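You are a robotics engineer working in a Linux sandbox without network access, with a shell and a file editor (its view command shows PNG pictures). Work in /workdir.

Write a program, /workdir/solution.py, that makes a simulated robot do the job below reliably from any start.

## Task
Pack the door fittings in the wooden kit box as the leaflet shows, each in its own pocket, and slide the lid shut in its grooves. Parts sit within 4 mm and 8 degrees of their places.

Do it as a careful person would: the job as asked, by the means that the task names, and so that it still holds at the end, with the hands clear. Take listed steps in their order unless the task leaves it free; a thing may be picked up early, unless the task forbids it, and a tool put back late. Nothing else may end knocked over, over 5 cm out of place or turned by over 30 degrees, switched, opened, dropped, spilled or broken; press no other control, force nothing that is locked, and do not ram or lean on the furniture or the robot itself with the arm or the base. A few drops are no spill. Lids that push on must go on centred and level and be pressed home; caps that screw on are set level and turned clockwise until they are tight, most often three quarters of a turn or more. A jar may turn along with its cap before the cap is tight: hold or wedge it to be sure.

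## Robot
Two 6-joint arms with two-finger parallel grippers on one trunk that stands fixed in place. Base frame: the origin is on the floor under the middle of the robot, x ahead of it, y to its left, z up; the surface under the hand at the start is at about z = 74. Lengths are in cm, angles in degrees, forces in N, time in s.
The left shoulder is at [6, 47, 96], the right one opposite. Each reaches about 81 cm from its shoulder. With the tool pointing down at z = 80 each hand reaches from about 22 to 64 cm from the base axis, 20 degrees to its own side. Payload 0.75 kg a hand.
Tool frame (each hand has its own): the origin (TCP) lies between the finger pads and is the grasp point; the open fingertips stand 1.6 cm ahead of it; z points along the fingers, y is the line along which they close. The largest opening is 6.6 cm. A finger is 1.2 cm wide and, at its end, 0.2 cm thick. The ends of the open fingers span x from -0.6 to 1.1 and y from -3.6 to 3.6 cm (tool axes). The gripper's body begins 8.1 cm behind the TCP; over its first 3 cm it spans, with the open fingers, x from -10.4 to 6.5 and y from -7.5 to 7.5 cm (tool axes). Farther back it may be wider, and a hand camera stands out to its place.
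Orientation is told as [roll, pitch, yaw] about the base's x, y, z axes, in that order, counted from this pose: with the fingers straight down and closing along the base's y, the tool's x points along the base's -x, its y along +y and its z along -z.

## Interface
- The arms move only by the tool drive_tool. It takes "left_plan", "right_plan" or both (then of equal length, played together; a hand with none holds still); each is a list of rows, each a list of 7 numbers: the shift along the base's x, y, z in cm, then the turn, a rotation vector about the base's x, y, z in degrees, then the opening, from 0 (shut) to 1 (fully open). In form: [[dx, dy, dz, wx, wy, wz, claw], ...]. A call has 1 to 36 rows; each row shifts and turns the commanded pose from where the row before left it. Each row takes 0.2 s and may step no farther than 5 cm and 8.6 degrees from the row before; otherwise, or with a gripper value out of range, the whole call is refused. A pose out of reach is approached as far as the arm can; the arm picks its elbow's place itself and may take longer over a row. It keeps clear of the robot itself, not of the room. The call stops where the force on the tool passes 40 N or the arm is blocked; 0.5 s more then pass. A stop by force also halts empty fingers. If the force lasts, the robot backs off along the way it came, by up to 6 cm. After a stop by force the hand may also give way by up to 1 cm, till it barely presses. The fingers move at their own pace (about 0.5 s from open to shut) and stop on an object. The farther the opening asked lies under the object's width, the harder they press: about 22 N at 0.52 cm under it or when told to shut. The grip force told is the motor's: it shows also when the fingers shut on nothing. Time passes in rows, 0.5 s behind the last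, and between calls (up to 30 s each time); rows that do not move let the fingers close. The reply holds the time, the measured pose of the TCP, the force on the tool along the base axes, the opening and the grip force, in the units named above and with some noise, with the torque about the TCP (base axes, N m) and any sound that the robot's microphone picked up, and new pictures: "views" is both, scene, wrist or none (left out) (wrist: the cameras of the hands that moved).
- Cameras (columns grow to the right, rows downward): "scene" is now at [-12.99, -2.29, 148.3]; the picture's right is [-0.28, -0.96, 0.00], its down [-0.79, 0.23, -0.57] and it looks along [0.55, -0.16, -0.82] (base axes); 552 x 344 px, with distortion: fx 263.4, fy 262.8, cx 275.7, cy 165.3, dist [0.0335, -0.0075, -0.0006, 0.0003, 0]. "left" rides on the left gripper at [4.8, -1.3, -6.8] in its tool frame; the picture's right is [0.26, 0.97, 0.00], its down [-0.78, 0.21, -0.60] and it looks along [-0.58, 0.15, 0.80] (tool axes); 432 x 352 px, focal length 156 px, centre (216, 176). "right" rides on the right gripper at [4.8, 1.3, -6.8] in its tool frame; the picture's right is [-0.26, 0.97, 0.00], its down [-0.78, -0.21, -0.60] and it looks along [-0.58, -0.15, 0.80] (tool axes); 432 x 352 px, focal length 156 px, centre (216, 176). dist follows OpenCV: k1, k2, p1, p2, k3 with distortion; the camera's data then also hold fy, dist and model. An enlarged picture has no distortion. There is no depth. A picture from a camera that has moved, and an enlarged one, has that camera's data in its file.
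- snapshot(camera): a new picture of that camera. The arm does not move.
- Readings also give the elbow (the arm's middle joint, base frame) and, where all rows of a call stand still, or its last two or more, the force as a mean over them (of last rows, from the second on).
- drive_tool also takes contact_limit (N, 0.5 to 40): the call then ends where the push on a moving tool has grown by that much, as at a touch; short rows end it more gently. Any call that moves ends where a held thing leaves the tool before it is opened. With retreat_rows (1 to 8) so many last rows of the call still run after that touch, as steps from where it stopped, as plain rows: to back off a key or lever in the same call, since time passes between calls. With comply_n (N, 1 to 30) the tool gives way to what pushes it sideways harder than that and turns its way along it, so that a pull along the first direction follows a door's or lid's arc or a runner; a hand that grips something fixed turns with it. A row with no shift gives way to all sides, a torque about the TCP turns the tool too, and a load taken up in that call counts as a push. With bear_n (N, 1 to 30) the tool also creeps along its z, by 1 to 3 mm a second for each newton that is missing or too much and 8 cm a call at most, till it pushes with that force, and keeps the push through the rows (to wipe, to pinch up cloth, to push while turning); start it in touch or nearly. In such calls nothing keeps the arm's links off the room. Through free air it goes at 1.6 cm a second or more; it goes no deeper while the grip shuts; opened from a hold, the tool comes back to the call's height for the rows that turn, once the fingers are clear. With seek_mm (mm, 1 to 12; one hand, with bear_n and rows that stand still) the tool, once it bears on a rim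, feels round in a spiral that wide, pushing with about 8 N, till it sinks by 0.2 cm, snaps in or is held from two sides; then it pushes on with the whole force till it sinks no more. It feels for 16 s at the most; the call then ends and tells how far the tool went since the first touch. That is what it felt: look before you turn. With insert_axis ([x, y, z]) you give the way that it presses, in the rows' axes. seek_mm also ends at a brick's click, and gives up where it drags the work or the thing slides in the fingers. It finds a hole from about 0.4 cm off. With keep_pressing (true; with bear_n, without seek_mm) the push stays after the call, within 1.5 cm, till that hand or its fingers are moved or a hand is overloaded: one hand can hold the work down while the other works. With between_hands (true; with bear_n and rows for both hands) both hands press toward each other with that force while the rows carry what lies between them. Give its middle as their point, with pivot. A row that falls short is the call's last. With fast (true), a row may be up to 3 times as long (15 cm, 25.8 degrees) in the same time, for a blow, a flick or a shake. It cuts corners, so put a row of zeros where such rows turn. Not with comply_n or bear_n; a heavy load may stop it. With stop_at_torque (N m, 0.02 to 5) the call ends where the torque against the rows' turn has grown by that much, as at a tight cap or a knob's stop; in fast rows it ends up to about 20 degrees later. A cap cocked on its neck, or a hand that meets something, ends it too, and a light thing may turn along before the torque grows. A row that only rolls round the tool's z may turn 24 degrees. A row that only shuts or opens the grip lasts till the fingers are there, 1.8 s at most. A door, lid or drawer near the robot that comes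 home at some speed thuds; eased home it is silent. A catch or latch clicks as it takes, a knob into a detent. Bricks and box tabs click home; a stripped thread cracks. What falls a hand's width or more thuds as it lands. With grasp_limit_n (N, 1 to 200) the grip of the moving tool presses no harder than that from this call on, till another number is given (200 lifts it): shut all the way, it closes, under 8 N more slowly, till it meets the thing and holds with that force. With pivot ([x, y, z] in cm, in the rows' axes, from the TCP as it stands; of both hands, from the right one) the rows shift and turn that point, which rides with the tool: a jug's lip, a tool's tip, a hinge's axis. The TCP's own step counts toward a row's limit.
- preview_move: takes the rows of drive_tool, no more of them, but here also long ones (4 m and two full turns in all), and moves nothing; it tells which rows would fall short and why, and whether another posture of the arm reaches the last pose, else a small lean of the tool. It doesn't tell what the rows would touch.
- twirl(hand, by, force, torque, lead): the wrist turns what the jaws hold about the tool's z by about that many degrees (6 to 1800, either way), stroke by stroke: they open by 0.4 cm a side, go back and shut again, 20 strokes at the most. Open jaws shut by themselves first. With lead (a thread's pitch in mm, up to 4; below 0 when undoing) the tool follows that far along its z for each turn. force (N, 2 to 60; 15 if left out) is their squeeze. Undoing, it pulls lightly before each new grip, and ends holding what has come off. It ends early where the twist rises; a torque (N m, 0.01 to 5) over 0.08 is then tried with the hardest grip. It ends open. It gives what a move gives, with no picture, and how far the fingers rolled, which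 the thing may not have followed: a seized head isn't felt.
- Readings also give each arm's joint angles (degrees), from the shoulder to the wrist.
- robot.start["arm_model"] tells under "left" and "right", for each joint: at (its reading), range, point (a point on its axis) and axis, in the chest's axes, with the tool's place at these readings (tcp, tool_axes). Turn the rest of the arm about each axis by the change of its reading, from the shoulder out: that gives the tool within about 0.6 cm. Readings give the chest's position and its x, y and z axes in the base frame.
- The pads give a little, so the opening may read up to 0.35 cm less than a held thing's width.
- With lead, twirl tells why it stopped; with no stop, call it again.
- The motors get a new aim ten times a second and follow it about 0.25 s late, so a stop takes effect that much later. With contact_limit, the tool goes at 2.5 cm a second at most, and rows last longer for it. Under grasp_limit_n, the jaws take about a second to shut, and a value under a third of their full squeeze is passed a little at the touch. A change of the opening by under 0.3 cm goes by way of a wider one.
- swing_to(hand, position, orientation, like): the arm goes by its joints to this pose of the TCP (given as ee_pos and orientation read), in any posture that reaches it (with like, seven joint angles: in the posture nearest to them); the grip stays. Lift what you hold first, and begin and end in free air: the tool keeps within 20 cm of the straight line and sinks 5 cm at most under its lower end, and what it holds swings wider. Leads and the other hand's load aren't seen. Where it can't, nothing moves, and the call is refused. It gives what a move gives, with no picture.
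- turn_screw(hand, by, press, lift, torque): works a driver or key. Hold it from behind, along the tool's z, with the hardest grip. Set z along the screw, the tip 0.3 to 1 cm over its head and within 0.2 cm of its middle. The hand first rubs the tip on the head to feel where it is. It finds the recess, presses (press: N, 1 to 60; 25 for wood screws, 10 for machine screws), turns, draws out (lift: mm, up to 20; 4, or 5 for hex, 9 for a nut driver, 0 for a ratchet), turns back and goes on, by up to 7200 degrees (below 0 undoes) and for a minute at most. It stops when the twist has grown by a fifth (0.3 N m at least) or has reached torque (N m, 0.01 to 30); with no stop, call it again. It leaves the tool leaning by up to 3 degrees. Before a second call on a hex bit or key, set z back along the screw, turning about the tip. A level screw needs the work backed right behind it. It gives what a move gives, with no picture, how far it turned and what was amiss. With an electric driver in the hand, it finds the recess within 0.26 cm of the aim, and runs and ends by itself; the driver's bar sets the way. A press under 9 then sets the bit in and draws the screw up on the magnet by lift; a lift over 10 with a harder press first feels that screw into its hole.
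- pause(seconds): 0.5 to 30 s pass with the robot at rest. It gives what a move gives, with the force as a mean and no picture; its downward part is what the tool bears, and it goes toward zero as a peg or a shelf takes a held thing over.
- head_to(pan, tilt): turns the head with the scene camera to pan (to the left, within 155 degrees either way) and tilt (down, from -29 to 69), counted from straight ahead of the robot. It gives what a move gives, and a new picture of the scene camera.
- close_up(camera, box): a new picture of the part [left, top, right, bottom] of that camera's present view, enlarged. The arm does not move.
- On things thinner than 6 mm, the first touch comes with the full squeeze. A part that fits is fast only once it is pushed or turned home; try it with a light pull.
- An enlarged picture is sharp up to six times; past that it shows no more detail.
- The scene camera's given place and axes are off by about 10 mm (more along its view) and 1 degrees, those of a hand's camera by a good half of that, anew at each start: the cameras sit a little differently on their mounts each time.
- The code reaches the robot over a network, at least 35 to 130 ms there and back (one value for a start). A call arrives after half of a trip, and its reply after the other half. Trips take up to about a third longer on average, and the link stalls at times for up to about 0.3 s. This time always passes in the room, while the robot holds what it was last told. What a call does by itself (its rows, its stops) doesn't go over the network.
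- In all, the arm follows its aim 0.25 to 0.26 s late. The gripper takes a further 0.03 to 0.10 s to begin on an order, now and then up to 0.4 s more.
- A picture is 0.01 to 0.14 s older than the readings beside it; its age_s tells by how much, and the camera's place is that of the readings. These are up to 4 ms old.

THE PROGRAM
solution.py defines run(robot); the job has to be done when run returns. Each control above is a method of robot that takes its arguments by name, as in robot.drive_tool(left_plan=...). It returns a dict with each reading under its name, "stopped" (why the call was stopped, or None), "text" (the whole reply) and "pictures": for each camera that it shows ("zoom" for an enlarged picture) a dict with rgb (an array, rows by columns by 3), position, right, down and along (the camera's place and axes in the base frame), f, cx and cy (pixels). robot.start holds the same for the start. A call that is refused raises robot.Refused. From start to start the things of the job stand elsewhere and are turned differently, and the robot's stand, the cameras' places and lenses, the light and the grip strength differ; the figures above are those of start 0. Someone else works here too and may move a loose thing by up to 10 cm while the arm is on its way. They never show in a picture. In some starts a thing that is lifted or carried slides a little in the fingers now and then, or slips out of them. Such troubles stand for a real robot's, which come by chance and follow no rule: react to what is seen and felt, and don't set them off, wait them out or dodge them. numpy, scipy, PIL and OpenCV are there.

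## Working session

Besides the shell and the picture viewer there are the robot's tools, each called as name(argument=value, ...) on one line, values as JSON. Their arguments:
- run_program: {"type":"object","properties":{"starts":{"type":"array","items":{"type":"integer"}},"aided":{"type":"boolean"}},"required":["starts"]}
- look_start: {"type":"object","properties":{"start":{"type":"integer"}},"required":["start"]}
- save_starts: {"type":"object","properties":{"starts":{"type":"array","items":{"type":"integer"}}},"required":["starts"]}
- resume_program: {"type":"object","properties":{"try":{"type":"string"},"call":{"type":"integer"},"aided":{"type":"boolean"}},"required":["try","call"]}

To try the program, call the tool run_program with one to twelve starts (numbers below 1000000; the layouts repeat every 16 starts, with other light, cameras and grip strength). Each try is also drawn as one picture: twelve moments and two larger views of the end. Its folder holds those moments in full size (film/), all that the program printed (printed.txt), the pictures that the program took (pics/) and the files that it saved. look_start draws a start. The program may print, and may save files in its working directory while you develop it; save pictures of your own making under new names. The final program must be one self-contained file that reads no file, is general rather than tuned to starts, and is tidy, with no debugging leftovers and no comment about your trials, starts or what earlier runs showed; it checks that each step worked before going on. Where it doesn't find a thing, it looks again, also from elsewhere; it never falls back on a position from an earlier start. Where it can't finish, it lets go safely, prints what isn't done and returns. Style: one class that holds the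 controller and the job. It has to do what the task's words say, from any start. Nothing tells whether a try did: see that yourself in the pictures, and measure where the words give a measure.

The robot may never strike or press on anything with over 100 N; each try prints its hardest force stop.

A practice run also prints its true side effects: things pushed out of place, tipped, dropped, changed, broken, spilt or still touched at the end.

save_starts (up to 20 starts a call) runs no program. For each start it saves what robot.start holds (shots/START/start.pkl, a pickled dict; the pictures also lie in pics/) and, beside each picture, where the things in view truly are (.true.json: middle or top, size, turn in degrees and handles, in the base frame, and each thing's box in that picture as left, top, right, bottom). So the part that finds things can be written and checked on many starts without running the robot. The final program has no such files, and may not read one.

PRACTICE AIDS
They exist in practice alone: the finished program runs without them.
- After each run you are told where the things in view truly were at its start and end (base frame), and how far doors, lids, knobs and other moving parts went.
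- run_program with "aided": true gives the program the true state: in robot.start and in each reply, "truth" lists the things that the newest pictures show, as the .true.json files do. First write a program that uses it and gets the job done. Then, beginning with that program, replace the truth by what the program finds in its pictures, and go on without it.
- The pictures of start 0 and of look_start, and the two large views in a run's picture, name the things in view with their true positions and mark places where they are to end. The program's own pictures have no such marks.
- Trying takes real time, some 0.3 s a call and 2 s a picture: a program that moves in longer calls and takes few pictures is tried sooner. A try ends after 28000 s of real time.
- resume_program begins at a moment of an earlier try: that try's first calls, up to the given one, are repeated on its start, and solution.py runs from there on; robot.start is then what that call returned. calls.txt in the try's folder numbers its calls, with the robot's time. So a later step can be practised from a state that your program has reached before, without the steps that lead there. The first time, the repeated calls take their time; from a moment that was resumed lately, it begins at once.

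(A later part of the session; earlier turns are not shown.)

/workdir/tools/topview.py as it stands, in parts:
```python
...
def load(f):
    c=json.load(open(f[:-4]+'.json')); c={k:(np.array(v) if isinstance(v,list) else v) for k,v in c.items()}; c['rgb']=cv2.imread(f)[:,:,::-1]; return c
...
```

```bash
cd /workdir; cat src/d_vision.py; cat lib0.py
```

```text
# ---------------------------------------------------------------- pictures

class View:
    """A picture and its camera, whose pose has the picture's right, down and along as axes."""

    def __init__(self, picture, correction=np.eye(4)):
        left, _, right = np.linalg.svd(np.array([picture[k] for k in ('right', 'down', 'along')], float).T)
        self.told = frame(picture['position'], left @ right)
        self.pose = correction @ self.told
        self.focal = np.array([picture['f'], picture.get('fy', picture['f'])], float)
        self.centre = np.array([picture['cx'], picture['cy']], float)
        self.dist = picture.get('dist')
        self.rgb = np.asarray(picture['rgb'], np.float32)
        self.size = np.array(self.rgb.shape[1::-1])
        red, _, blue = self.rgb.transpose(2, 0, 1)
        light = self.rgb.mean(2)
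        grey = (light > np.percentile(light, 40)) & (np.abs(red - blue) < 0.3 * light)
        balance = np.median(red[grey] / blue[grey]) if grey.sum() > 500 else 1.08
        self.channels = np.dstack([light, red - balance * blue]).astype(np.float32)

    def project(self, points):
        local = carry(inv(self.pose), points)
        xy = local[..., :2] / np.maximum(local[..., 2:], 0.05)
        if self.dist is not None:
            square = np.minimum((xy ** 2).sum(-1, keepdims=True), 4)
            xy = xy * (1 + self.dist[0] * square + self.dist[1] * square ** 2)
        return xy * self.focal + self.centre

    def rays(self, pixels):
        xy = seen = (np.asarray(pixels, float) - self.centre) / self.focal
        for _ in range(0 if self.dist is None else 4):
            square = (xy ** 2).sum(-1, keepdims=True)
            xy = seen / (1 + self.dist[0] * square + self.dist[1] * square ** 2)
        return unit(np.concatenate([xy, np.ones_like(xy[..., :1])], -1) @ self.pose[:3, :3].T)

    def on_plane(self, pixels, z):
        rays = self.rays(pixels)
        return self.pose[:3, 3] + rays * ((z - self.pose[2, 3]) / np.minimum(rays[..., 2:], -0.01))

    def inside(self, pixels, margin=0.0):
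        return ((pixels > margin) & (pixels < self.size - margin)).all(-1)

    def sample(self, pixels, image=None):
        image = self.channels if image is None else image
        places = (np.asarray(pixels) - 0.5).astype(np.float32)
        return cv2.remap(image, places[..., 0], places[..., 1], cv2.INTER_LINEAR, borderMode=cv2.BORDER_REPLICATE)

    def slopes(self, blur):
        """Changes of both channels to the right and downward, against the brightness nearby."""
        soft = cv2.GaussianBlur(self.channels, (0, 0), blur)
        size = 2 * int(1.5 * blur + 1) + 1
        scale = (cv2.dilate(soft[..., 0], np.ones((size, size))) + 6)[..., None] / (2.5 * blur + 1)
        return np.dstack([np.gradient(soft, axis=1) / scale, np.gradient(soft, axis=0) / scale])


class Outline:
    """The edge points of a shape that should show in a view, and the contrast across each."""

    def __init__(self, view, shape, pose, others, most=900):
        self.view = view
        origin = view.pose[:3, 3]
        points, ways = carry(pose, shape.points), shape.ways @ pose[:3, :3].T
        pixels = view.project(points)
        along = view.project(points + 0.01 * ways) - pixels
        ahead = (points - origin) @ view.pose[:3, 2]
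        keep = np.flatnonzero(view.inside(pixels, 3) & (ahead > 1.5)
                              & (norm(along) * ahead > 0.003 * view.focal[0]))
        pixels, across = pixels[keep], unit(along[keep]) @ np.array([[0, 1], [-1, 0]])
        probe = np.maximum(1.4, 0.06 * view.focal[0] / ahead[keep, None]) * across
        rays = view.rays(np.vstack([pixels + k * probe for k in (-1, 1, 0, -0.35, 0.35)]))
        depth, look = cast([(shape, pose)] + list(others), origin, rays)
        before, after, _, just_before, just_after = look.reshape(5, -1, 2)
        scale = np.maximum(before[:, :1], after[:, :1]) + 0.08
        contrast, sharp = (after - before) / scale, (just_after - just_before) / scale
        shown = depth.reshape(5, -1)[2] > norm(points[keep] - origin) - 0.12
        with np.errstate(invalid='ignore'):
            good = np.flatnonzero(shown & (norm(contrast) > 0.24) & (norm(sharp - contrast) < 0.5 * norm(contrast)))
        if len(good) > most:
            good = good[np.linspace(0, len(good) - 1, most).astype(int)]
        self.index = keep[good]
        self.points, self.across, self.contrast = shape.points[self.index], across[good], contrast[good]

    def motion(self, pose):
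        """The pixels of the points, and how they move with each of the six parts of a nudge."""
        pixels = self.view.project(carry(pose, self.points))
        moved = [self.view.project(carry(nudged(pose, 0.01 * step), self.points)) for step in np.eye(6)]
        return pixels, (np.stack(moved, -1) - pixels[..., None]) / 0.01

    def agreement(self, change):
        """How well changes of the two channels, one row for each point, match the contrast expected."""
        way = unit(self.contrast)[:, None]
        along = (change * way).sum(-1)
        aside = np.abs(change[..., 0] * way[..., 1] - change[..., 1] * way[..., 0])
        return (along - 0.4 * aside) / np.minimum(norm(self.contrast), 0.6)[:, None]

    def scores(self, pose, steps, slopes):
        """How well each of many nudges of the pose lays the points on edges of the picture."""
        pixels, motion = self.motion(pose)
        seen = self.view.sample(pixels[:, None] + (motion @ steps.T).transpose(0, 2, 1), slopes)
        change = seen[..., :2] * self.across[:, None, :1] + seen[..., 2:] * self.across[:, None, 1:]
        return np.clip(self.agreement(change), -0.2, 0.7).sum(0)

    def search(self, pixels, reach):
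        """For each point, the way across to the best edge within reach pixels, and its strength."""
        offsets = np.arange(-2 * np.ceil(reach) - 3, 2 * np.ceil(reach) + 4) / 2
        line = pixels[:, None] + offsets[:, None] * self.across[:, None]
        side = 0.8 * self.across[:, None, ::-1] * [1, -1]
        profile = (self.view.sample(line) + self.view.sample(line + side) + self.view.sample(line - side)) / 3
        change = (profile[:, 4:] - profile[:, :-4]) / (profile[..., 0].max(1) + 6)[:, None, None]
        match = self.agreement(change)
        before, middle, after = match[:, :-2], match[:, 1:-1], match[:, 2:]
        offsets = offsets[3:-3]
        merit = np.sqrt(np.clip(middle, 0, 1)) * np.exp(-0.6 * (offsets / reach) ** 2)
        merit[(middle < before) | (middle < after)] = 0
        each, best = np.arange(len(pixels)), merit.argmax(1)
        before, middle, after = before[each, best], middle[each, best], after[each, best]
        fine = np.clip(0.25 * (after - before) / np.maximum(2 * middle - before - after, 1e-6), -0.25, 0.25)
        return offsets[best] + fine, np.where(merit[each, best] > 0, np.clip(middle, 0, 1), 0)


class Fit:
    """The pose of a shape that best lays its edges on those in the views.

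    spread holds the standard deviations of the guess, as a nudge, or a matrix whose columns are
    independent nudges. Afterwards share is the part of the expected edge points that were found,
    and information the inverse covariance that the pictures alone give.
    """

    def __init__(self, views, shape, guess, spread, others=(), start=None, sweep=True):
        self.views, self.shape, self.others, self.guess = views, shape, others, guess
        self.spread = np.diag(spread) if np.ndim(spread) == 1 else spread
        self.pose = guess if start is None else start
        self.share, self.found, self.information = 0.0, 0, np.zeros((6, 6))
        if sweep:
            self.sweep()
        self.refine()

    def outlines(self, most):
        outlines = [Outline(view, self.shape, self.pose, self.others, most) for view in self.views]
        return [outline for outline in outlines if len(outline.points) > 3]

    def sweep(self):
        """Draws poses about the guess, in rounds that narrow, and keeps the best."""
        random = np.random.default_rng(0)
        centres, width = np.zeros((1, 6)), 1.2
        outlines = self.outlines(220)
        if not outlines:
            return
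        motions = [outline.motion(self.pose)[1] @ self.spread for outline in outlines]
        travel = [np.sqrt((motion ** 2).sum((1, 2)).mean()) for motion in motions]
        stiffness = sum(np.einsum('nij,nik->jk', m, m) / len(m) / t ** 2 for m, t in zip(motions, travel))
        strengths, ways = np.linalg.eigh(stiffness / len(motions))
        for _ in range(7):
            sizes = np.minimum(width / np.sqrt(np.maximum(strengths / strengths[-1], 1e-6)), 1.1)
            draws = centres[np.arange(1200) % len(centres)] + (random.normal(size=(1200, 6)) * sizes) @ ways.T
            draws[:len(centres)] = centres
            blurs = [np.clip(0.25 * width * t, 1.0, 6.0) for t in travel]
            merit = sum(o.scores(self.pose, draws @ self.spread.T, o.view.slopes(blur))
                        for o, blur in zip(outlines, blurs))
            merit -= 0.002 * sum(len(o.points) for o in outlines) * (draws ** 2).sum(1)
            centres = draws[np.argsort(-merit)[:10]]
            if width * max(travel) < 2.5:
                break
            width *= 0.45
        self.pose = nudged(self.pose, self.spread @ centres[0])

    def refine(self):
        prior = np.linalg.inv(self.spread @ self.spread.T + 1e-10 * np.eye(6))
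        for round_, reach in enumerate((6, 4, 4, 3, 3, 2, 2)):
            if round_ % 3 == 0:
                outlines = self.outlines(900)
            if not outlines:
                self.share, self.found = 0.0, 0
                return
            rows, offsets, strengths = [], [], []
            for outline in outlines:
                pixels, motion = outline.motion(self.pose)
                offset, strength = outline.search(pixels, reach)
                rows.append(np.einsum('ni,nij->nj', outline.across, motion))
                offsets.append(offset)
                strengths.append(strength)
            rows, offsets, strengths = np.vstack(rows), np.concatenate(offsets), np.concatenate(strengths)
            trust = np.clip((strengths - 0.12) / 0.3, 0, 1)
            step = np.zeros(6)
            for _ in range(4):
                miss = offsets - rows @ step
                weights = trust / (1 + (miss / (0.3 * reach)) ** 2) ** 2
                self.information = (rows.T * weights) @ rows
                step = np.linalg.solve(self.information + prior,
                                       (rows.T * weights) @ offsets + prior @ gap(self.guess, self.pose))
            self.pose = nudged(self.pose, step)
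        self.found = int(((np.abs(miss) < 1.2) & (strengths > 0.2)).sum())
        self.share = self.found / len(miss)
        self.misses, self.weights, self.last = miss, weights, outlines
import numpy as np, cv2, json, pickle, time, os
from scipy.spatial.transform import Rotation as Rot
R0=np.diag([-1.,1,-1])
def rv(v): return Rot.from_rotvec(np.radians(v)).as_matrix()
def lg(R): return np.degrees(Rot.from_matrix(R).as_rotvec())
def Rof(o): return Rot.from_euler('xyz',o,degrees=True).as_matrix()@R0
SH={'left':np.array([6,47,96.]),'right':np.array([6,-47,96.])}
def down(yaw,lean=0,az=0):
    a=np.radians(az)
    return rv(np.array([np.sin(a),-np.cos(a),0])*lean)@rv([0,0,yaw])@R0
class Dev:
    def __init__(s,robot):
        s.r=robot; s.last=robot.start; s.log=[]
        s.cmd={h:s.pose(h) for h in SH}; s.claw={h:1.0 for h in SH}
    def pose(s,h): return np.array(s.last[h+'_ee_pos']),Rof(s.last[h+'_orientation'])
    def rec(s,r,tag=''):
        if 'left_ee_pos' in r: s.last=r
        s.log.append((tag,{k:v for k,v in r.items()},{h:(s.cmd[h][0].copy(),s.cmd[h][1].copy()) for h in SH}))
        return r
    def save(s): pickle.dump((s.r.start,s.log),open('log.pkl','wb'))
    def go(s,h,p=None,R=None,claw=None,step=3,astep=7,hold=1,tag='',**kw):
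        p0,Ra=s.cmd[h]
        p=p0 if p is None else np.array(p,float); R=Ra if R is None else R
        if claw is not None: s.claw[h]=claw
        w=lg(R@Ra.T); n=max(1,int(np.ceil(max(np.linalg.norm(p-p0)/step,np.linalg.norm(w)/astep))))
        rows=[list((p-p0)/n)+list(w/n)+[s.claw[h]]]*n+[[0]*6+[s.claw[h]]]*hold
        s.cmd[h]=(p,R)
        while rows:
            r=s.r.drive_tool(**{h+'_plan':[[float(x) for x in q] for q in rows[:36]]},**kw); rows=rows[36:]
            s.rec(r,tag)
            if r['stopped']: print('STOP',r['stopped']); break
        return r
    def show(s,h,tag=''):
        p,R=s.pose(h)
        print(tag,h,'t',s.last['t'],'cmd',s.cmd[h][0].round(2),'err',(p-s.cmd[h][0]).round(2),lg(R@s.cmd[h][1].T).round(1),'F',s.last[h+'_wrist_force'],'op',s.last[h+'_opening'],s.last[h+'_finger_force'])
    def zoom(s,cam,box,tag=''):
        return s.rec(s.r.close_up(camera=cam,box=box),tag)['pictures']['zoom']
class Kin:
    def __init__(s,start,h):
        m=start['arm_model'][h]; k=[0,1,3,4,5,6]; c=np.array(start['chest position'])
        s.q0=np.array(m['at'])[k]; s.pt=np.array(m['point'])[k]+c; s.ax=np.array(m['axis'])[k]; s.ax/=np.linalg.norm(s.ax,axis=1)[:,None]
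        s.tcp=np.array(m['tcp'])+c; u,_,v=np.linalg.svd(np.array(m['tool_axes']).T); s.R=u@v
        s.rng=np.array(m['range'])[k]
    def fk(s,q,jac=False):
        R=np.eye(3); t=np.zeros(3); A=[];P=[]
        for i in range(6):
            A.append(R@s.ax[i]); P.append(R@s.pt[i]+t)
            Ri=rv(s.ax[i]*(q[i]-s.q0[i])); t=t+R@(s.pt[i]-Ri@s.pt[i]); R=R@Ri
        p=R@s.tcp+t; Rt=R@s.R
        if not jac: return p,Rt
        A=np.array(A);P=np.array(P)
        return p,Rt,np.vstack([np.radians(np.cross(A,p-P)).T,A.T]),A,P
    def ik(s,p,R,q):
        q=np.array(q,float)
        for _ in range(50):
            a,B,J,_,_=s.fk(q,True); e=np.r_[p-a,lg(R@B.T)]
            if np.abs(e).max()<1e-5: break
            dq=np.linalg.solve(J.T@J+1e-5*np.eye(6),J.T@e); q+=dq/max(1,np.abs(dq).max()/15)
        return q
def qof(r,h): return np.array(r[h+'_joint angles'])[[0,1,3,4,5,6]]
```

```bash
cd /workdir; cat tools/dev.py tools/ba.py tools/boxfit.py tools/kinfit.py
```

```text
import sys, glob, json, pickle, os, time
sys.path.insert(0,'/workdir')
for _f in sorted(glob.glob('/workdir/src/[a-z]_*.py')):
    exec(compile(open(_f).read(),_f,'exec'),globals())
np.set_printoptions(suppress=True,precision=2,linewidth=170)
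def loadpic(f):
    c=json.load(open(f[:-4]+'.json')); c['rgb']=cv2.imread(f)[:,:,::-1]; return c
def draw(view,items,sc=2,gain=1.0,im=None):
    if im is None:
        im=cv2.resize((255*(view.rgb[:,:,::-1]/255)**(1/gain)).astype(np.uint8),None,fx=sc,fy=sc,interpolation=cv2.INTER_CUBIC)
    for shape,pose,others in items:
        o=Outline(view,shape,pose,others,3000)
        if len(o.points)==0: continue
        px=view.project(carry(pose,o.points)); off,st=o.search(px,2)
        for p,a,b in zip(px,off,st):
            cv2.circle(im,(int((p[0]*sc-.5)*16),int((p[1]*sc-.5)*16)),10,(0,255,0) if abs(a)<1.2 and b>.2 else (0,0,255),-1,cv2.LINE_AA,4)
    return im
def mont(ims,cols,out='/tmp/a.png'):
    H=max(i.shape[0] for i in ims); W=max(i.shape[1] for i in ims); o=[]
    for i in ims:
        c=np.zeros((H,W,3),np.uint8); c[:i.shape[0],:i.shape[1]]=i; o.append(c)
    while len(o)%cols: o.append(np.zeros_like(o[0]))
    cv2.imwrite(out,np.vstack([np.hstack(o[r:r+cols]) for r in range(0,len(o),cols)]))
R0=np.diag([-1.,1,-1])
def tcp(r,h): return frame(r[h+'_ee_pos'],Rotation.from_euler('xyz',r[h+'_orientation'],degrees=True).as_matrix()@R0)
from scipy.spatial import cKDTree
def bundle(make,P,obs,iters=6,fixed=(),reaches=(4,4,3,2,2,2),prior=0.3,spread=None):
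    """obs: list of [view,pose,others,spread,guess]"""
    names=[k for k in P if k not in fixed]
    for it in range(iters):
        sh=make(P); D=[]
        for k in names:
            Q=dict(P); Q[k]+=1e-3; q=make(Q).points
            d=(q[cKDTree(q).query(sh.points)[1]]-sh.points)/1e-3; d[norm(d)>8]=0; D.append(d)
        D=np.stack(D,-1); n=len(names); H=np.eye(n)/prior**2; g=np.zeros(n); back=[]; allm=[]
        for o in obs:
            v,T,oth,sp,guess=o; ol=Outline(v,sh,T,oth,3000)
            if len(ol.points)<5: continue
            px,mo=ol.motion(T); reach=reaches[min(it,len(reaches)-1)]; off,st=ol.search(px,reach)
            A=np.einsum('ni,nij->nj',ol.across,mo); Bm=np.einsum('nj,njk->nk',A[:,:3]@T[:3,:3],D[ol.index])
            w=np.clip((st-.12)/.3,0,1)/(1+(off/(.45*reach))**2)**2; allm.append(off[st>.2])
            pr=np.diag(1/np.array(sp,float)**2)
            Haa=(A.T*w)@A+pr; Hab=(A.T*w)@Bm; ga=(A.T*w)@off+pr@gap(guess,T); Hi=np.linalg.inv(Haa)
            H+=(Bm.T*w)@Bm-Hab.T@Hi@Hab; g+=(Bm.T*w)@off-Hab.T@Hi@ga; back.append((o,Hi,Hab,ga))
        x=np.linalg.solve(H,g)
        for k,dx in zip(names,x): P[k]+=dx
        for o,Hi,Hab,ga in back: o[1]=nudged(o[1],Hi@(ga-Hab@x))
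        m=np.concatenate(allm); print(it,len(m),np.median(np.abs(m)).round(3),np.abs(x).max().round(3))
    print({k:round(float(P[k]),3) for k in P})
    print('weak',{k:round(float(s),3) for k,s in zip(names,np.sqrt(np.diag(np.linalg.inv(H)))) if s>0.01})
    return P
exec(open('/workdir/tools/dev.py').read())
P=dict(wall=14.0,wally=8.4,wallf=8.4,front=5.6,notch=6.6,gx=14.55,gtop=6.4,foam=2.0,floor=0.8,
 spx=-11.22,spd=4.6,spy=5.5,spr=1.38,wx=10.0,wy=5.3,wr=1.61,s1=0.32,s2=12.28,sy=0.2,sl=3.74,sb=4.78,sw=1.26,sbw=0.78,
 g0=10.09,g1=12.6,gy0=-7.5,gy1=-2.97,dx=1.26,dd=5.1,dy=-5.25,dr=1.76,dz=1.3,c0=-13.6,c1=-1.6,cy0=-4.6,cy1=-1.82,cz=0.9,
 kx=-11.82,kd=2.8,kw=0.52,ky1=0.4,ky0=-6.7,kh=-7.4,khw=0.9,kz=1.5,khz=1.2)
def make(P,spacing=0.3):
    p=type('P',(),P)
    pk=[(circle(p.spx+i*p.spd,p.spy,p.spr),p.floor) for i in range(4)]+[(circle(p.wx,p.wy,p.wr),p.floor)]
    for x,s in((p.s1,1),(p.s2,-1)):
        o=np.array([[0,-p.sw],[p.sl,-p.sw],[p.sl,-p.sbw],[p.sb,-p.sbw],[p.sb,p.sbw],[p.sl,p.sbw],[p.sl,p.sw],[0,p.sw]])
        pk.append((o*[s,1]+[x,p.sy],p.floor))
    pk.append((rectangle(p.g0,p.g1,p.gy0,p.gy1),p.floor))
    pk+=[(circle(p.dx+i*p.dd,p.dy,p.dr),p.dz) for i in range(2)]
    pk.append((rectangle(p.c0,p.c1,p.cy0,p.cy1),p.cz))
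    for i in range(4):
        x=p.kx+i*p.kd
        pk+=[(rectangle(x-p.kw,x+p.kw,p.cy1,p.ky1),p.kz),(rectangle(x-p.kw,x+p.kw,p.ky0,p.cy0),p.kz),(rectangle(x-p.khw,x+p.khw,p.kh,p.ky0),p.khz)]
    S=[block(-p.wall,p.wall,p.wally,p.oy,0,p.H),block(-p.wall,p.wall,-p.oy,-p.wally,0,p.front)]
    for s in(1,-1):
        S+=[block(s*p.wall,s*p.ox,-p.oy,p.oy,0,p.front),block(s*p.gx,s*p.ox,-p.oy,p.oy,p.front,p.H),block(s*p.wall,s*p.gx,-p.notch,p.oy,p.front,p.H)]
    return Shape([Solid(b,'wood') for b in S]+[Foam(p.wall,p.wally,p.foam,p.floor,pk)],spacing)
def fingers(T,op):
    out=[]
    for s in(1,-1):
        y=op/2
        c=np.array([[x,s*(y+dy),z] for z,xs,dys in((1.9,(-.7,1.2),(-.25,.5)),(-5,(-2,3.6),(-.4,2.5)),(-8,(-2,3.6),(-.4,3.))) for x in xs for dy in dys])
        out.append(Solid(c,'unknown'))
    return (Shape(out,5),T)
if __name__=='__main__':
    st,log=pickle.load(open('/workdir/runs/006_start0/log.pkl','rb'))
    box=make(P); B=flat(37.1,-4.4,74,-86)
    res=[];ims=[]
    for tag,r,c in log:
        if not r.get('pictures') or tag=='': continue
        h='left' if tag.startswith('left') else 'right'
        if 'left_ee_pos' in r: last=r
        pic=list(r['pictures'].values())[0]; v=View(pic)
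        oth=[] if tag.startswith('scene') else [fingers(tcp(last,h),6.6)]
        C=v.pose[:3,3]; sp=np.diag([.6,.6,.6,3,3,3.]) if oth else np.diag([1,1,1,1,1,1.])
        for k in range(3): sp[:3,3+k]=np.cross(np.radians(sp[3:,3+k]),B[:3,3]-(C if not oth else tcp(last,h)[:3,3]))
        t=time.time(); F=Fit([v],box,B,sp,oth)
        E=B@inv(F.pose); Tr=tcp(last,h)
        print(tag,round(F.share,2),F.found,gap(E@Tr,Tr),round(time.time()-t,2),np.std(F.misses[np.abs(F.misses)<1.2]).round(2))
        res.append((tag,pic,last,F.pose,oth,F.share))
        ims.append(draw(v,[(box,F.pose,oth)],sc=1.3))
    pickle.dump([(a,b,c,d,f) for a,b,c,d,e,f in res],open('/tmp/boxfit.pkl','wb'))
    mont(ims[:3]+ims[31:34]+ims[-3:],3)
exec(open('/workdir/tools/dev.py').read())
import lib0
from scipy.optimize import least_squares
P,R=pickle.load(open('/workdir/tools/boxba2.pkl','rb'))
st=pickle.load(open('/workdir/shots/0/start.pkl','rb'))
for h in('right','left'):
    K=lib0.Kin(st,h); D=[]
    for tag,pic,last,T in R:
        if tag!=h: continue
        T=T@frame((0,0,-0.14)); v=View(pic); Tt=tcp(last,h); q=K.ik(Tt[:3,3],Tt[:3,:3],lib0.qof(last,h))
        D.append((q,Tt,inv(Tt)@v.told,inv(T)@v.told))
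    print(h,D[0][2][:3,3],D[5][2][:3,3])
    def res(x,mode,raw=False):
        B=flat(37.1+x[0],-4.4+x[1],74,-86+x[2]); out=[]
        for q,Tt,M,Cb in D:
            p,Rr,J,A,Pt=K.fk(q,True); dq=x[3:9].copy()
            # gravity torque features
            lever=lambda j,c: np.cross(c-Pt[j],[0,0,-1])@A[j]/30
            hand=(Pt[4]+p)/2
            if mode>=1:
                dq[1]+=x[15]*(lever(1,Pt[2])*.8+lever(1,hand)); dq[2]+=x[16]*lever(2,hand); dq[3]+=x[17]*lever(3,hand)*3; dq[4]+=x[18]*lever(4,hand)*3
            if mode==-1: dq*=0
            p,Rr=K.fk(q+dq); Mm=nudged(M,x[9:15]); C=frame(p,Rr)@Mm
            g=gap(B@Cb@inv(Mm),C@inv(Mm)); out.append(g if raw else g/[.03,.03,.03,.15,.15,.1])
        if raw: return np.array(out)
        return np.r_[np.ravel(out),x[:3]/[.05,.05,.3],x[3:9]/2,x[9:12]/.5,x[12:15]/.6,x[15:]/1]
    for mode in(-1,0,1):
        s=least_squares(res,np.zeros(19),args=(mode,)); r=res(s.x,mode,True)
        print(mode,s.x[:3],s.x[3:9],s.x[9:15],s.x[15:],'rms',r.std(0))
    # residuals in joint space
    for (q,Tt,M,Cb),g in zip(D,r):
        J=K.fk(q,True)[2]; print(q.round(0),g,np.linalg.solve(J,g))
```

View /workdir/start0/pics/000_scene.png

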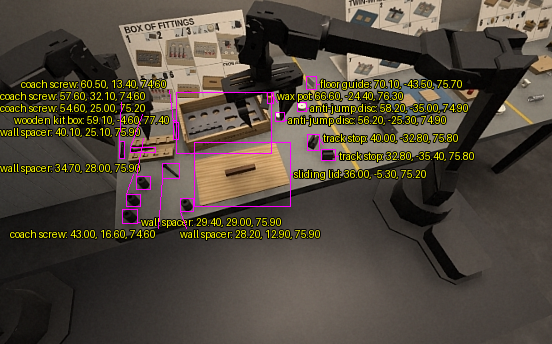

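```bash
cd /workdir; ls runs/003_start0/pics runs/002_start0/pics; cat shots/0/pics/000_scene.true.json | head -c 3000; echo; cat tools/mont.py; cat solution.py
```

```text
runs/002_start0/pics:
000_left.json
000_left.png
000_right.json
000_right.png
000_scene.json
000_scene.png
002_scene.json
002_scene.png
003_zoom.json
003_zoom.png
004_zoom.json
004_zoom.png
005_zoom.json
005_zoom.png
006_zoom.json
006_zoom.png
007_zoom.json
007_zoom.png
008_zoom.json
008_zoom.png
009_zoom.json
009_zoom.png
010_zoom.json
010_zoom.png
011_zoom.json
011_zoom.png
012_zoom.json
012_zoom.png

runs/003_start0/pics:
000_left.json
000_left.png
000_right.json
000_right.png
000_scene.json
000_scene.png
002_scene.json
002_scene.png
003_zoom.json
003_zoom.png
004_zoom.json
004_zoom.png
005_zoom.json
005_zoom.png
006_zoom.json
006_zoom.png
007_zoom.json
007_zoom.png
{"time_s": 0.0, "things": [{"name": "wooden kit box", "centre": [59.1, -4.6, 77.4], "size": [30.0, 18.8, 6.9], "yaw": -87.0, "tilt": 0, "foot_top_z": [74.0, 80.9], "box": [176, 92, 271, 153]}, {"name": "sliding lid", "centre": [36.0, -5.3, 75.2], "size": [28.9, 17.8, 2.4], "yaw": -91.0, "tilt": 0, "foot_top_z": [74.0, 76.4], "box": [194, 142, 290, 206]}, {"name": "wall spacer", "centre": [29.4, 29.0, 75.9], "size": [2.6, 2.6, 3.8], "yaw": -141.0, "tilt": 0, "foot_top_z": [74.0, 77.8], "box": [122, 209, 137, 223]}, {"name": "wall spacer", "centre": [34.7, 28.0, 75.9], "size": [2.6, 2.6, 3.8], "yaw": -63.0, "tilt": 0, "foot_top_z": [74.0, 77.8], "box": [126, 194, 140, 206]}, {"name": "wall spacer", "centre": [28.2, 12.9, 75.9], "size": [2.6, 2.6, 3.8], "yaw": 19.0, "tilt": 0, "foot_top_z": [74.0, 77.8], "box": [180, 198, 193, 211]}, {"name": "wall spacer", "centre": [40.1, 25.1, 75.9], "size": [2.6, 2.6, 3.8], "yaw": -42.0, "tilt": 0, "foot_top_z":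 [74.0, 77.8], "box": [136, 176, 150, 189]}, {"name": "coach screw", "centre": [54.6, 25.0, 75.2], "size": [1.7, 7.6, 1.4], "yaw": 173.0, "tilt": 60, "foot_top_z": [73.9, 76.4], "box": [130, 147, 155, 152]}, {"name": "coach screw", "centre": [43.0, 16.6, 74.6], "size": [1.7, 7.6, 1.4], "yaw": 124.0, "tilt": 2, "foot_top_z": [73.7, 75.5], "box": [162, 163, 179, 178]}, {"name": "coach screw", "centre": [57.6, 32.1, 74.6], "size": [1.7, 7.6, 1.4], "yaw": -91.0, "tilt": 2, "foot_top_z": [73.7, 75.5], "box": [119, 141, 124, 158]}, {"name": "coach screw", "centre": [60.5, 13.4, 74.6], "size": [1.7, 7.6, 1.4], "yaw": 89.0, "tilt": 2, "foot_top_z": [73.7, 75.5], "box": [173, 122, 178, 139]}, {"name": "track stop", "centre": [40.0, -32.8, 75.8], "size": [4.6, 2.4, 3.6], "yaw": -47.0, "tilt": 0, "foot_top_z": [74.0, 77.6], "box": [307, 134, 319, 150]}, {"name": "track stop", "centre": [32.8, -35.4, 75.8], "size": [4.6, 2.4, 3.6], "yaw": -106.0, "tilt": 0, "foot_top_z": [74.0, 77.6], "box": [321, 149, 335, 160]}, {"name": "anti-jump disc", "centre": [56.2, -25.3, 74.9], "size": [3.4, 3.4, 1.8], "yaw": 16.0, "tilt": 0, "foot_top_z": [74.0, 75.8], "box": [275, 112, 284, 121]}, {"name": "anti-jump disc", "centre": [58.2, -35.0, 74.9], "size": [3.4, 3.4, 1.8], "yaw": -40.0, "tilt": 0, "foot_top_z": [74.0, 75.8], "box": [297, 102, 306, 111]}, {"name": "floor guide", "centre": [70.1, -43.5, 75.7], "size": [2.4, 4.4, 3.4], "yaw": -75.0, "tilt": 0, "foot_top_z": [74.0, 77.4], "box": [306, 76, 316, 89]}, {"name": "wax pot", "centre": [66.6, -24.4, 76.3], "size": [3.1, 3.1, 4.6], "yaw": 95.0, "tilt": 0, "foot_top_z": [74.0, 78.6], "box": [267, 92, 273, 103]}]}
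import sys, cv2, numpy as np
# usage: mont.py out cols scale files...
out=sys.argv[1]; cols=int(sys.argv[2]); sc=float(sys.argv[3]); fs=sys.argv[4:]
ims=[cv2.imread(f) for f in fs]
H=max(i.shape[0] for i in ims); W=max(i.shape[1] for i in ims)
o=[]
for f,i in zip(fs,ims):
    c=np.zeros((H,W,3),np.uint8); c[:i.shape[0],:i.shape[1]]=i
    c=cv2.resize(c,None,fx=sc,fy=sc,interpolation=cv2.INTER_CUBIC if sc>1 else cv2.INTER_AREA)
    cv2.putText(c,f.split('/')[-1][:-4],(2,12),0,0.4,(0,255,255),1)
    o.append(c)
while len(o)%cols: o.append(np.zeros_like(o[0]))
cv2.imwrite(out,np.vstack([np.hstack(o[r:r+cols]) for r in range(0,len(o),cols)]))
import sys; sys.path.insert(0,'/workdir')
from lib0 import *
def run(robot):
    d=Dev(robot)
    rng=np.random.default_rng(1)
    for h,sg in (('right',-1),('left',1)):
        d.go(h,claw=1,p=d.cmd[h][0]+[0,0,4])
        for i in range(22):
            p=np.array([37+rng.uniform(-6,6),-4.4+sg*rng.uniform(0,13),rng.uniform(84,93)])
            v=p[:2]-SH[h][:2]; az=np.degrees(np.arctan2(v[1],v[0])); D=np.linalg.norm(v)
            lean=max(np.degrees(np.arcsin(np.clip((D-56)/20,-1,1))),rng.uniform(-10,15))
            yaw=az+rng.uniform(-150,150) if i%2 else az+rng.uniform(-60,60)
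            R=down(yaw,lean,az)
            Rm=down(az,lean,az)
            d.go(h,d.cmd[h][0]*[1,1,0]+[0,0,93])
            d.go(h,[p[0],p[1],93],Rm,step=4,astep=8)
            d.go(h,p,R,step=4,astep=8,hold=2,views='wrist',tag=h)
            if i%3==0: d.zoom(h,[108,30,324,206],tag=h+'zoom')
            d.go(h,[p[0],p[1],93],Rm,step=4,astep=8)
        d.go(h,[22,sg*45,105],down(0))
    r=d.rec(robot.head_to(pan=-5,tilt=55)); p=r['pictures']['scene']
    def proj(p,P):
        d=np.array(P)-p['position']
        return p['cx']+p['f']*d@p['right']/(d@p['along']), p['cy']+p['f']*d@p['down']/(d@p['along'])
    for P,w in [((37,-4.4,77),62),((37,4,77),40),((37,-13,77),40)]:
        u,v=proj(p,P); d.zoom('scene',[int(u-w),int(v-w*.62),int(u+w),int(v+w*.62)],tag='scenezoom')
    print(d.last['truth'])
    d.save()
```

```bash
cd /workdir; python3 tools/mont.py /tmp/a.png 3 0.9 runs/002_start0/pics/00[5-9]_zoom.png runs/002_start0/pics/01[0-2]_zoom.png runs/003_start0/pics/002_scene.png; python3 -c "
import cv2; print(cv2.imread('/tmp/a.png').shape)"
```

```text
(936, 1491, 3)
```

View /tmp/a.png

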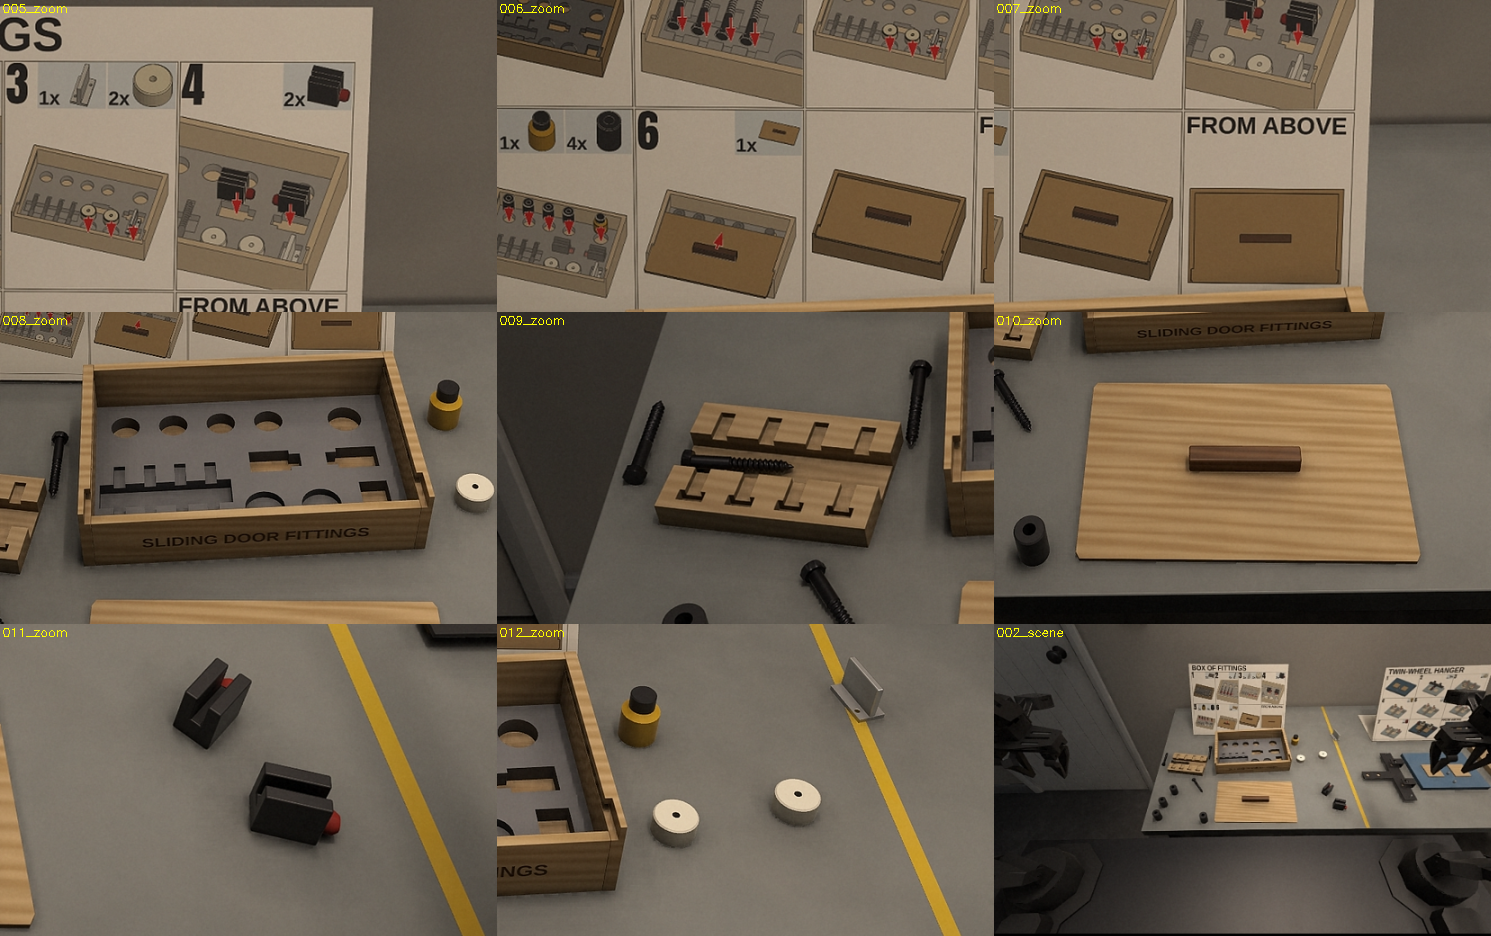

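```bash
cd /workdir; python3 - <<'E'
exec(open('tools/dev.py').read())
st=pickle.load(open('shots/0/start.pkl','rb'))
for k,v in st.items():
    if k not in('pictures','text','arm_model','truth'): print(k,v)
for h in('left','right'):
    for k,v in st['arm_model'][h].items(): print(h,k,v)
print([k for k in st['arm_model']])
print({k:v for k,v in st['pictures']['left'].items() if k!='rgb'})
st,log=pickle.load(open('runs/006_start0/log.pkl','rb'))
for tag,r,c in log[4:7]: print(tag,{k:v for k,v in r.items() if k not in('pictures','truth')}, [{k:v for k,v in p.items() if k!='rgb'} for p in r.get('pictures',{}).values()])
E
```

```text
stopped None
t 0.0
left_ee_pos [31.4, 16.41, 104.83]
left_orientation [0.6, 0.4, -0.1]
left_wrist_force [0.3, -0.4, -0.5]
left_torque [0.0, 0.02, 0.03]
left_opening 6.6
left_finger_force 0.0
left_joint angles [50.3, 7.9, 0.0, 82.3, 0.0, 90.5, 50.2]
left_elbow [12.41, 39.32, 124.91]
right_ee_pos [26.28, -12.24, 107.06]
right_orientation [-0.6, 0.3, 0.1]
right_wrist_force [0.1, 0.9, 0.3]
right_torque [-0.02, 0.0, -0.02]
right_opening 6.6
right_finger_force 0.1
right_joint angles [59.7, 8.9, 0.0, 76.6, 0.0, 95.1, 59.6]
right_elbow [11.31, -37.91, 124.7]
chest position [-0.01, -0.0, 96.02]
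chest axes [[1.0, 0.0, 0.0], [0.0, 1.0, 0.0], [0.0, 0.0, 1.0]]
head pan, tilt [-16.6, 55.2]
left at [50.31, 7.87, 0.0, 82.3, -0.01, 90.54, 50.16]
left range [[-175.0, 175.0], [-104.0, 70.0], [0.0, 0.0], [2.0, 178.0], [-175.0, 175.0], [-105.0, 126.0], [-175.0, 175.0]]
left point [[6.0, 47.0, -4.81], [6.0, 47.0, 0.0], [6.0, 47.0, 0.0], [12.39, 39.3, 28.9], [25.16, 23.91, 28.84], [31.55, 16.21, 28.81], [31.47, 16.31, 18.34]]
left axis [[0.0, 0.0, -1.0], [0.7696, 0.6386, 0.0], [0.0, 0.0, 0.0], [0.7696, 0.6386, 0.0], [-0.6386, 0.7695, 0.003], [0.7696, 0.6386, 0.0002], [0.0078, -0.0097, 0.9999]]
left slides [False, False, False, False, False, False, False]
left tcp [31.4, 16.41, 8.84]
left tool_axes [[-1.0, 0.0018, 0.007], [0.0018, 1.0, 0.0097], [-0.007, 0.0097, -0.9999]]
right at [59.73, 8.95, 0.0, 76.62, 0.03, 95.13, 59.62]
right range [[-175.0, 175.0], [-104.0, 70.0], [0.0, 0.0], [2.0, 178.0], [-175.0, 175.0], [-105.0, 126.0], [-175.0, 175.0]]
right point [[6.0, -47.0, -4.8], [6.0, -47.0, 0.0], [6.0, -47.0, 0.0], [11.32, -37.89, 28.71], [21.37, -20.67, 30.25], [26.39, -12.05, 31.03], [26.32, -12.16, 20.55]]
right axis [[0.0, 0.0, 1.0], [-0.8637, 0.504, 0.0], [0.0, 0.0, 0.0], [-0.8637, 0.504, 0.0], [0.5025, 0.8611, 0.0772], [-0.8637, 0.504, 0.0005], [-0.0066, -0.0102, -0.9999]]
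right slides [False, False, False, False, False, False, False]
right tcp [26.27, -12.26, 11.05]
right tool_axes [[-1.0, -0.0013, 0.0058], [-0.0013, 0.9999, -0.0102], [-0.0058, -0.0102, -0.9999]]
['left', 'right']
{'position': array([ 26.79,  15.06, 111.65]), 'right': array([-0.26,  0.97,  0.01]), 'down': array([0.78, 0.2 , 0.59]), 'along': array([ 0.57,  0.16, -0.8 ]), 'f': 155.6, 'cx': 216.0, 'cy': 176.0, 'age_s': 0.133}
rightzoom {'stopped': None, 'text': '2.00 times; it has an f, cx and cy of its own', '2.00 times; it has an f, cx and cy of its own': ''} [{'position': array([ 31.12, -17.95,  92.82]), 'right': array([-0.13,  0.98,  0.13]), 'down': array([ 0.65, -0.01,  0.76]), 'along': array([ 0.75,  0.18, -0.64]), 'f': 311.1, 'cx': 216.0, 'cy': 292.0, 'age_s': 0.128}]
 {'stopped': None, 'text': "t: 61.2\nleft_ee_pos: [19.93, 44.93, 108.38]\nleft_orientation: [-0.3, 0.3, 0.0]\nleft_wrist_force: [-0.3, -0.3, 0.0]\nleft_torque: [0.05, -0.02, 0.0]\nleft_opening: 6.6\nleft_finger_force: 0.0\nleft_joint angles: [7.9, -41.1, 0.0, 119.9, 0.3, 101.5, 8.0]\nleft_elbow: [-9.12, 49.12, 122.52]\nright_ee_pos: [37.04, -16.49, 93.17]\nright_orientation: [-1.8, -13.4, 44.4]\nright_wrist_force: [-0.8, 0.1, -8.5]\nright_torque: [0.16, -0.26, 0.02]\nright_opening: 6.58\nright_finger_force: 0.0\nright_joint angles: [45.5, 10.5, 0.0, 102.6, -2.6, 53.6, 2.6]\nright_elbow: [13.89, -38.91, 124.39]\nright joints allow a turn about the tool's z of: [170.0, -170.0]\nchest position: [-0.01, -0.0, 96.02]\nchest axes: [[1.0, 0.0, 0.0], [0.0, 1.0, 0.0], [0.0, 0.0, 1.0]]\nhead pan, tilt: [-5.1, 51.9]", 't': 61.2, 'left_ee_pos': [19.93, 44.93, 108.38], 'left_orientation': [-0.3, 0.3, 0.0], 'left_wrist_force': [-0.3, -0.3, 0.0], 'left_torque': [0.05, -0.02, 0.0], 'left_opening': 6.6, 'left_finger_force':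 0.0, 'left_joint angles': [7.9, -41.1, 0.0, 119.9, 0.3, 101.5, 8.0], 'left_elbow': [-9.12, 49.12, 122.52], 'right_ee_pos': [37.04, -16.49, 93.17], 'right_orientation': [-1.8, -13.4, 44.4], 'right_wrist_force': [-0.8, 0.1, -8.5], 'right_torque': [0.16, -0.26, 0.02], 'right_opening': 6.58, 'right_finger_force': 0.0, 'right_joint angles': [45.5, 10.5, 0.0, 102.6, -2.6, 53.6, 2.6], 'right_elbow': [13.89, -38.91, 124.39], "right joints allow a turn about the tool's z of": [170.0, -170.0], 'chest position': [-0.01, -0.0, 96.02], 'chest axes': [[1.0, 0.0, 0.0], [0.0, 1.0, 0.0], [0.0, 0.0, 1.0]], 'head pan, tilt': [-5.1, 51.9]} []
 {'stopped': None, 'text': "t: 62.3\nleft_ee_pos: [19.93, 44.93, 108.38]\nleft_orientation: [-0.3, 0.3, 0.0]\nleft_wrist_force: [-0.5, -0.1, 0.3]\nleft_mean force: [-0.08, -0.27, -0.04]\nleft_torque: [0.05, 0.01, 0.02]\nleft_opening: 6.6\nleft_finger_force: 0.1\nleft_joint angles: [7.9, -41.1, 0.0, 119.9, 0.3, 101.5, 8.0]\nleft_elbow: [-9.12, 49.12, 122.52]\nright_ee_pos: [37.06, -16.47, 93.22]\nright_orientation: [-1.8, -13.4, 44.4]\nright_wrist_force: [-0.2, 1.4, -8.1]\nright_mean force: [0.24, 0.61, -7.28]\nright_torque: [0.16, -0.24, 0.0]\nright_opening: 6.58\nright_finger_force: 0.1\nright_joint angles: [45.5, 10.5, 0.0, 102.6, -2.6, 53.6, 2.6]\nright_elbow: [13.89, -38.91, 124.39]\nright joints allow a turn about the tool's z of: [170.0, -170.0]\nchest position: [-0.01, -0.0, 96.02]\nchest axes: [[1.0, 0.0, 0.0], [0.0, 1.0, 0.0], [0.0, 0.0, 1.0]]\nhead pan, tilt: [-5.1, 51.9]", 't': 62.3, 'left_ee_pos': [19.93, 44.93, 108.38], 'left_orientation': [-0.3, 0.3, 0.0], 'left_wrist_force': [-0.5, -0.1, 0.3], 'left_mean force': [-0.08, -0.27, -0.04], 'left_torque': [0.05, 0.01, 0.02], 'left_opening': 6.6, 'left_finger_force': 0.1, 'left_joint angles':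 [7.9, -41.1, 0.0, 119.9, 0.3, 101.5, 8.0], 'left_elbow': [-9.12, 49.12, 122.52], 'right_ee_pos': [37.06, -16.47, 93.22], 'right_orientation': [-1.8, -13.4, 44.4], 'right_wrist_force': [-0.2, 1.4, -8.1], 'right_mean force': [0.24, 0.61, -7.28], 'right_torque': [0.16, -0.24, 0.0], 'right_opening': 6.58, 'right_finger_force': 0.1, 'right_joint angles': [45.5, 10.5, 0.0, 102.6, -2.6, 53.6, 2.6], 'right_elbow': [13.89, -38.91, 124.39], "right joints allow a turn about the tool's z of": [170.0, -170.0], 'chest position': [-0.01, -0.0, 96.02], 'chest axes': [[1.0, 0.0, 0.0], [0.0, 1.0, 0.0], [0.0, 0.0, 1.0]], 'head pan, tilt': [-5.1, 51.9]} []
```

```bash
cd /workdir; python3 tools/mont.py /tmp/a.png 4 0.68 $(for i in 0 1 2 3 4 5 6 7; do echo runs/003_start$i/pics/002_scene.png; done) $(for i in 8 9 10 11 12 13 14 15; do echo shots/$i/pics/000_scene.png; done)
```

```text
(no output)
```

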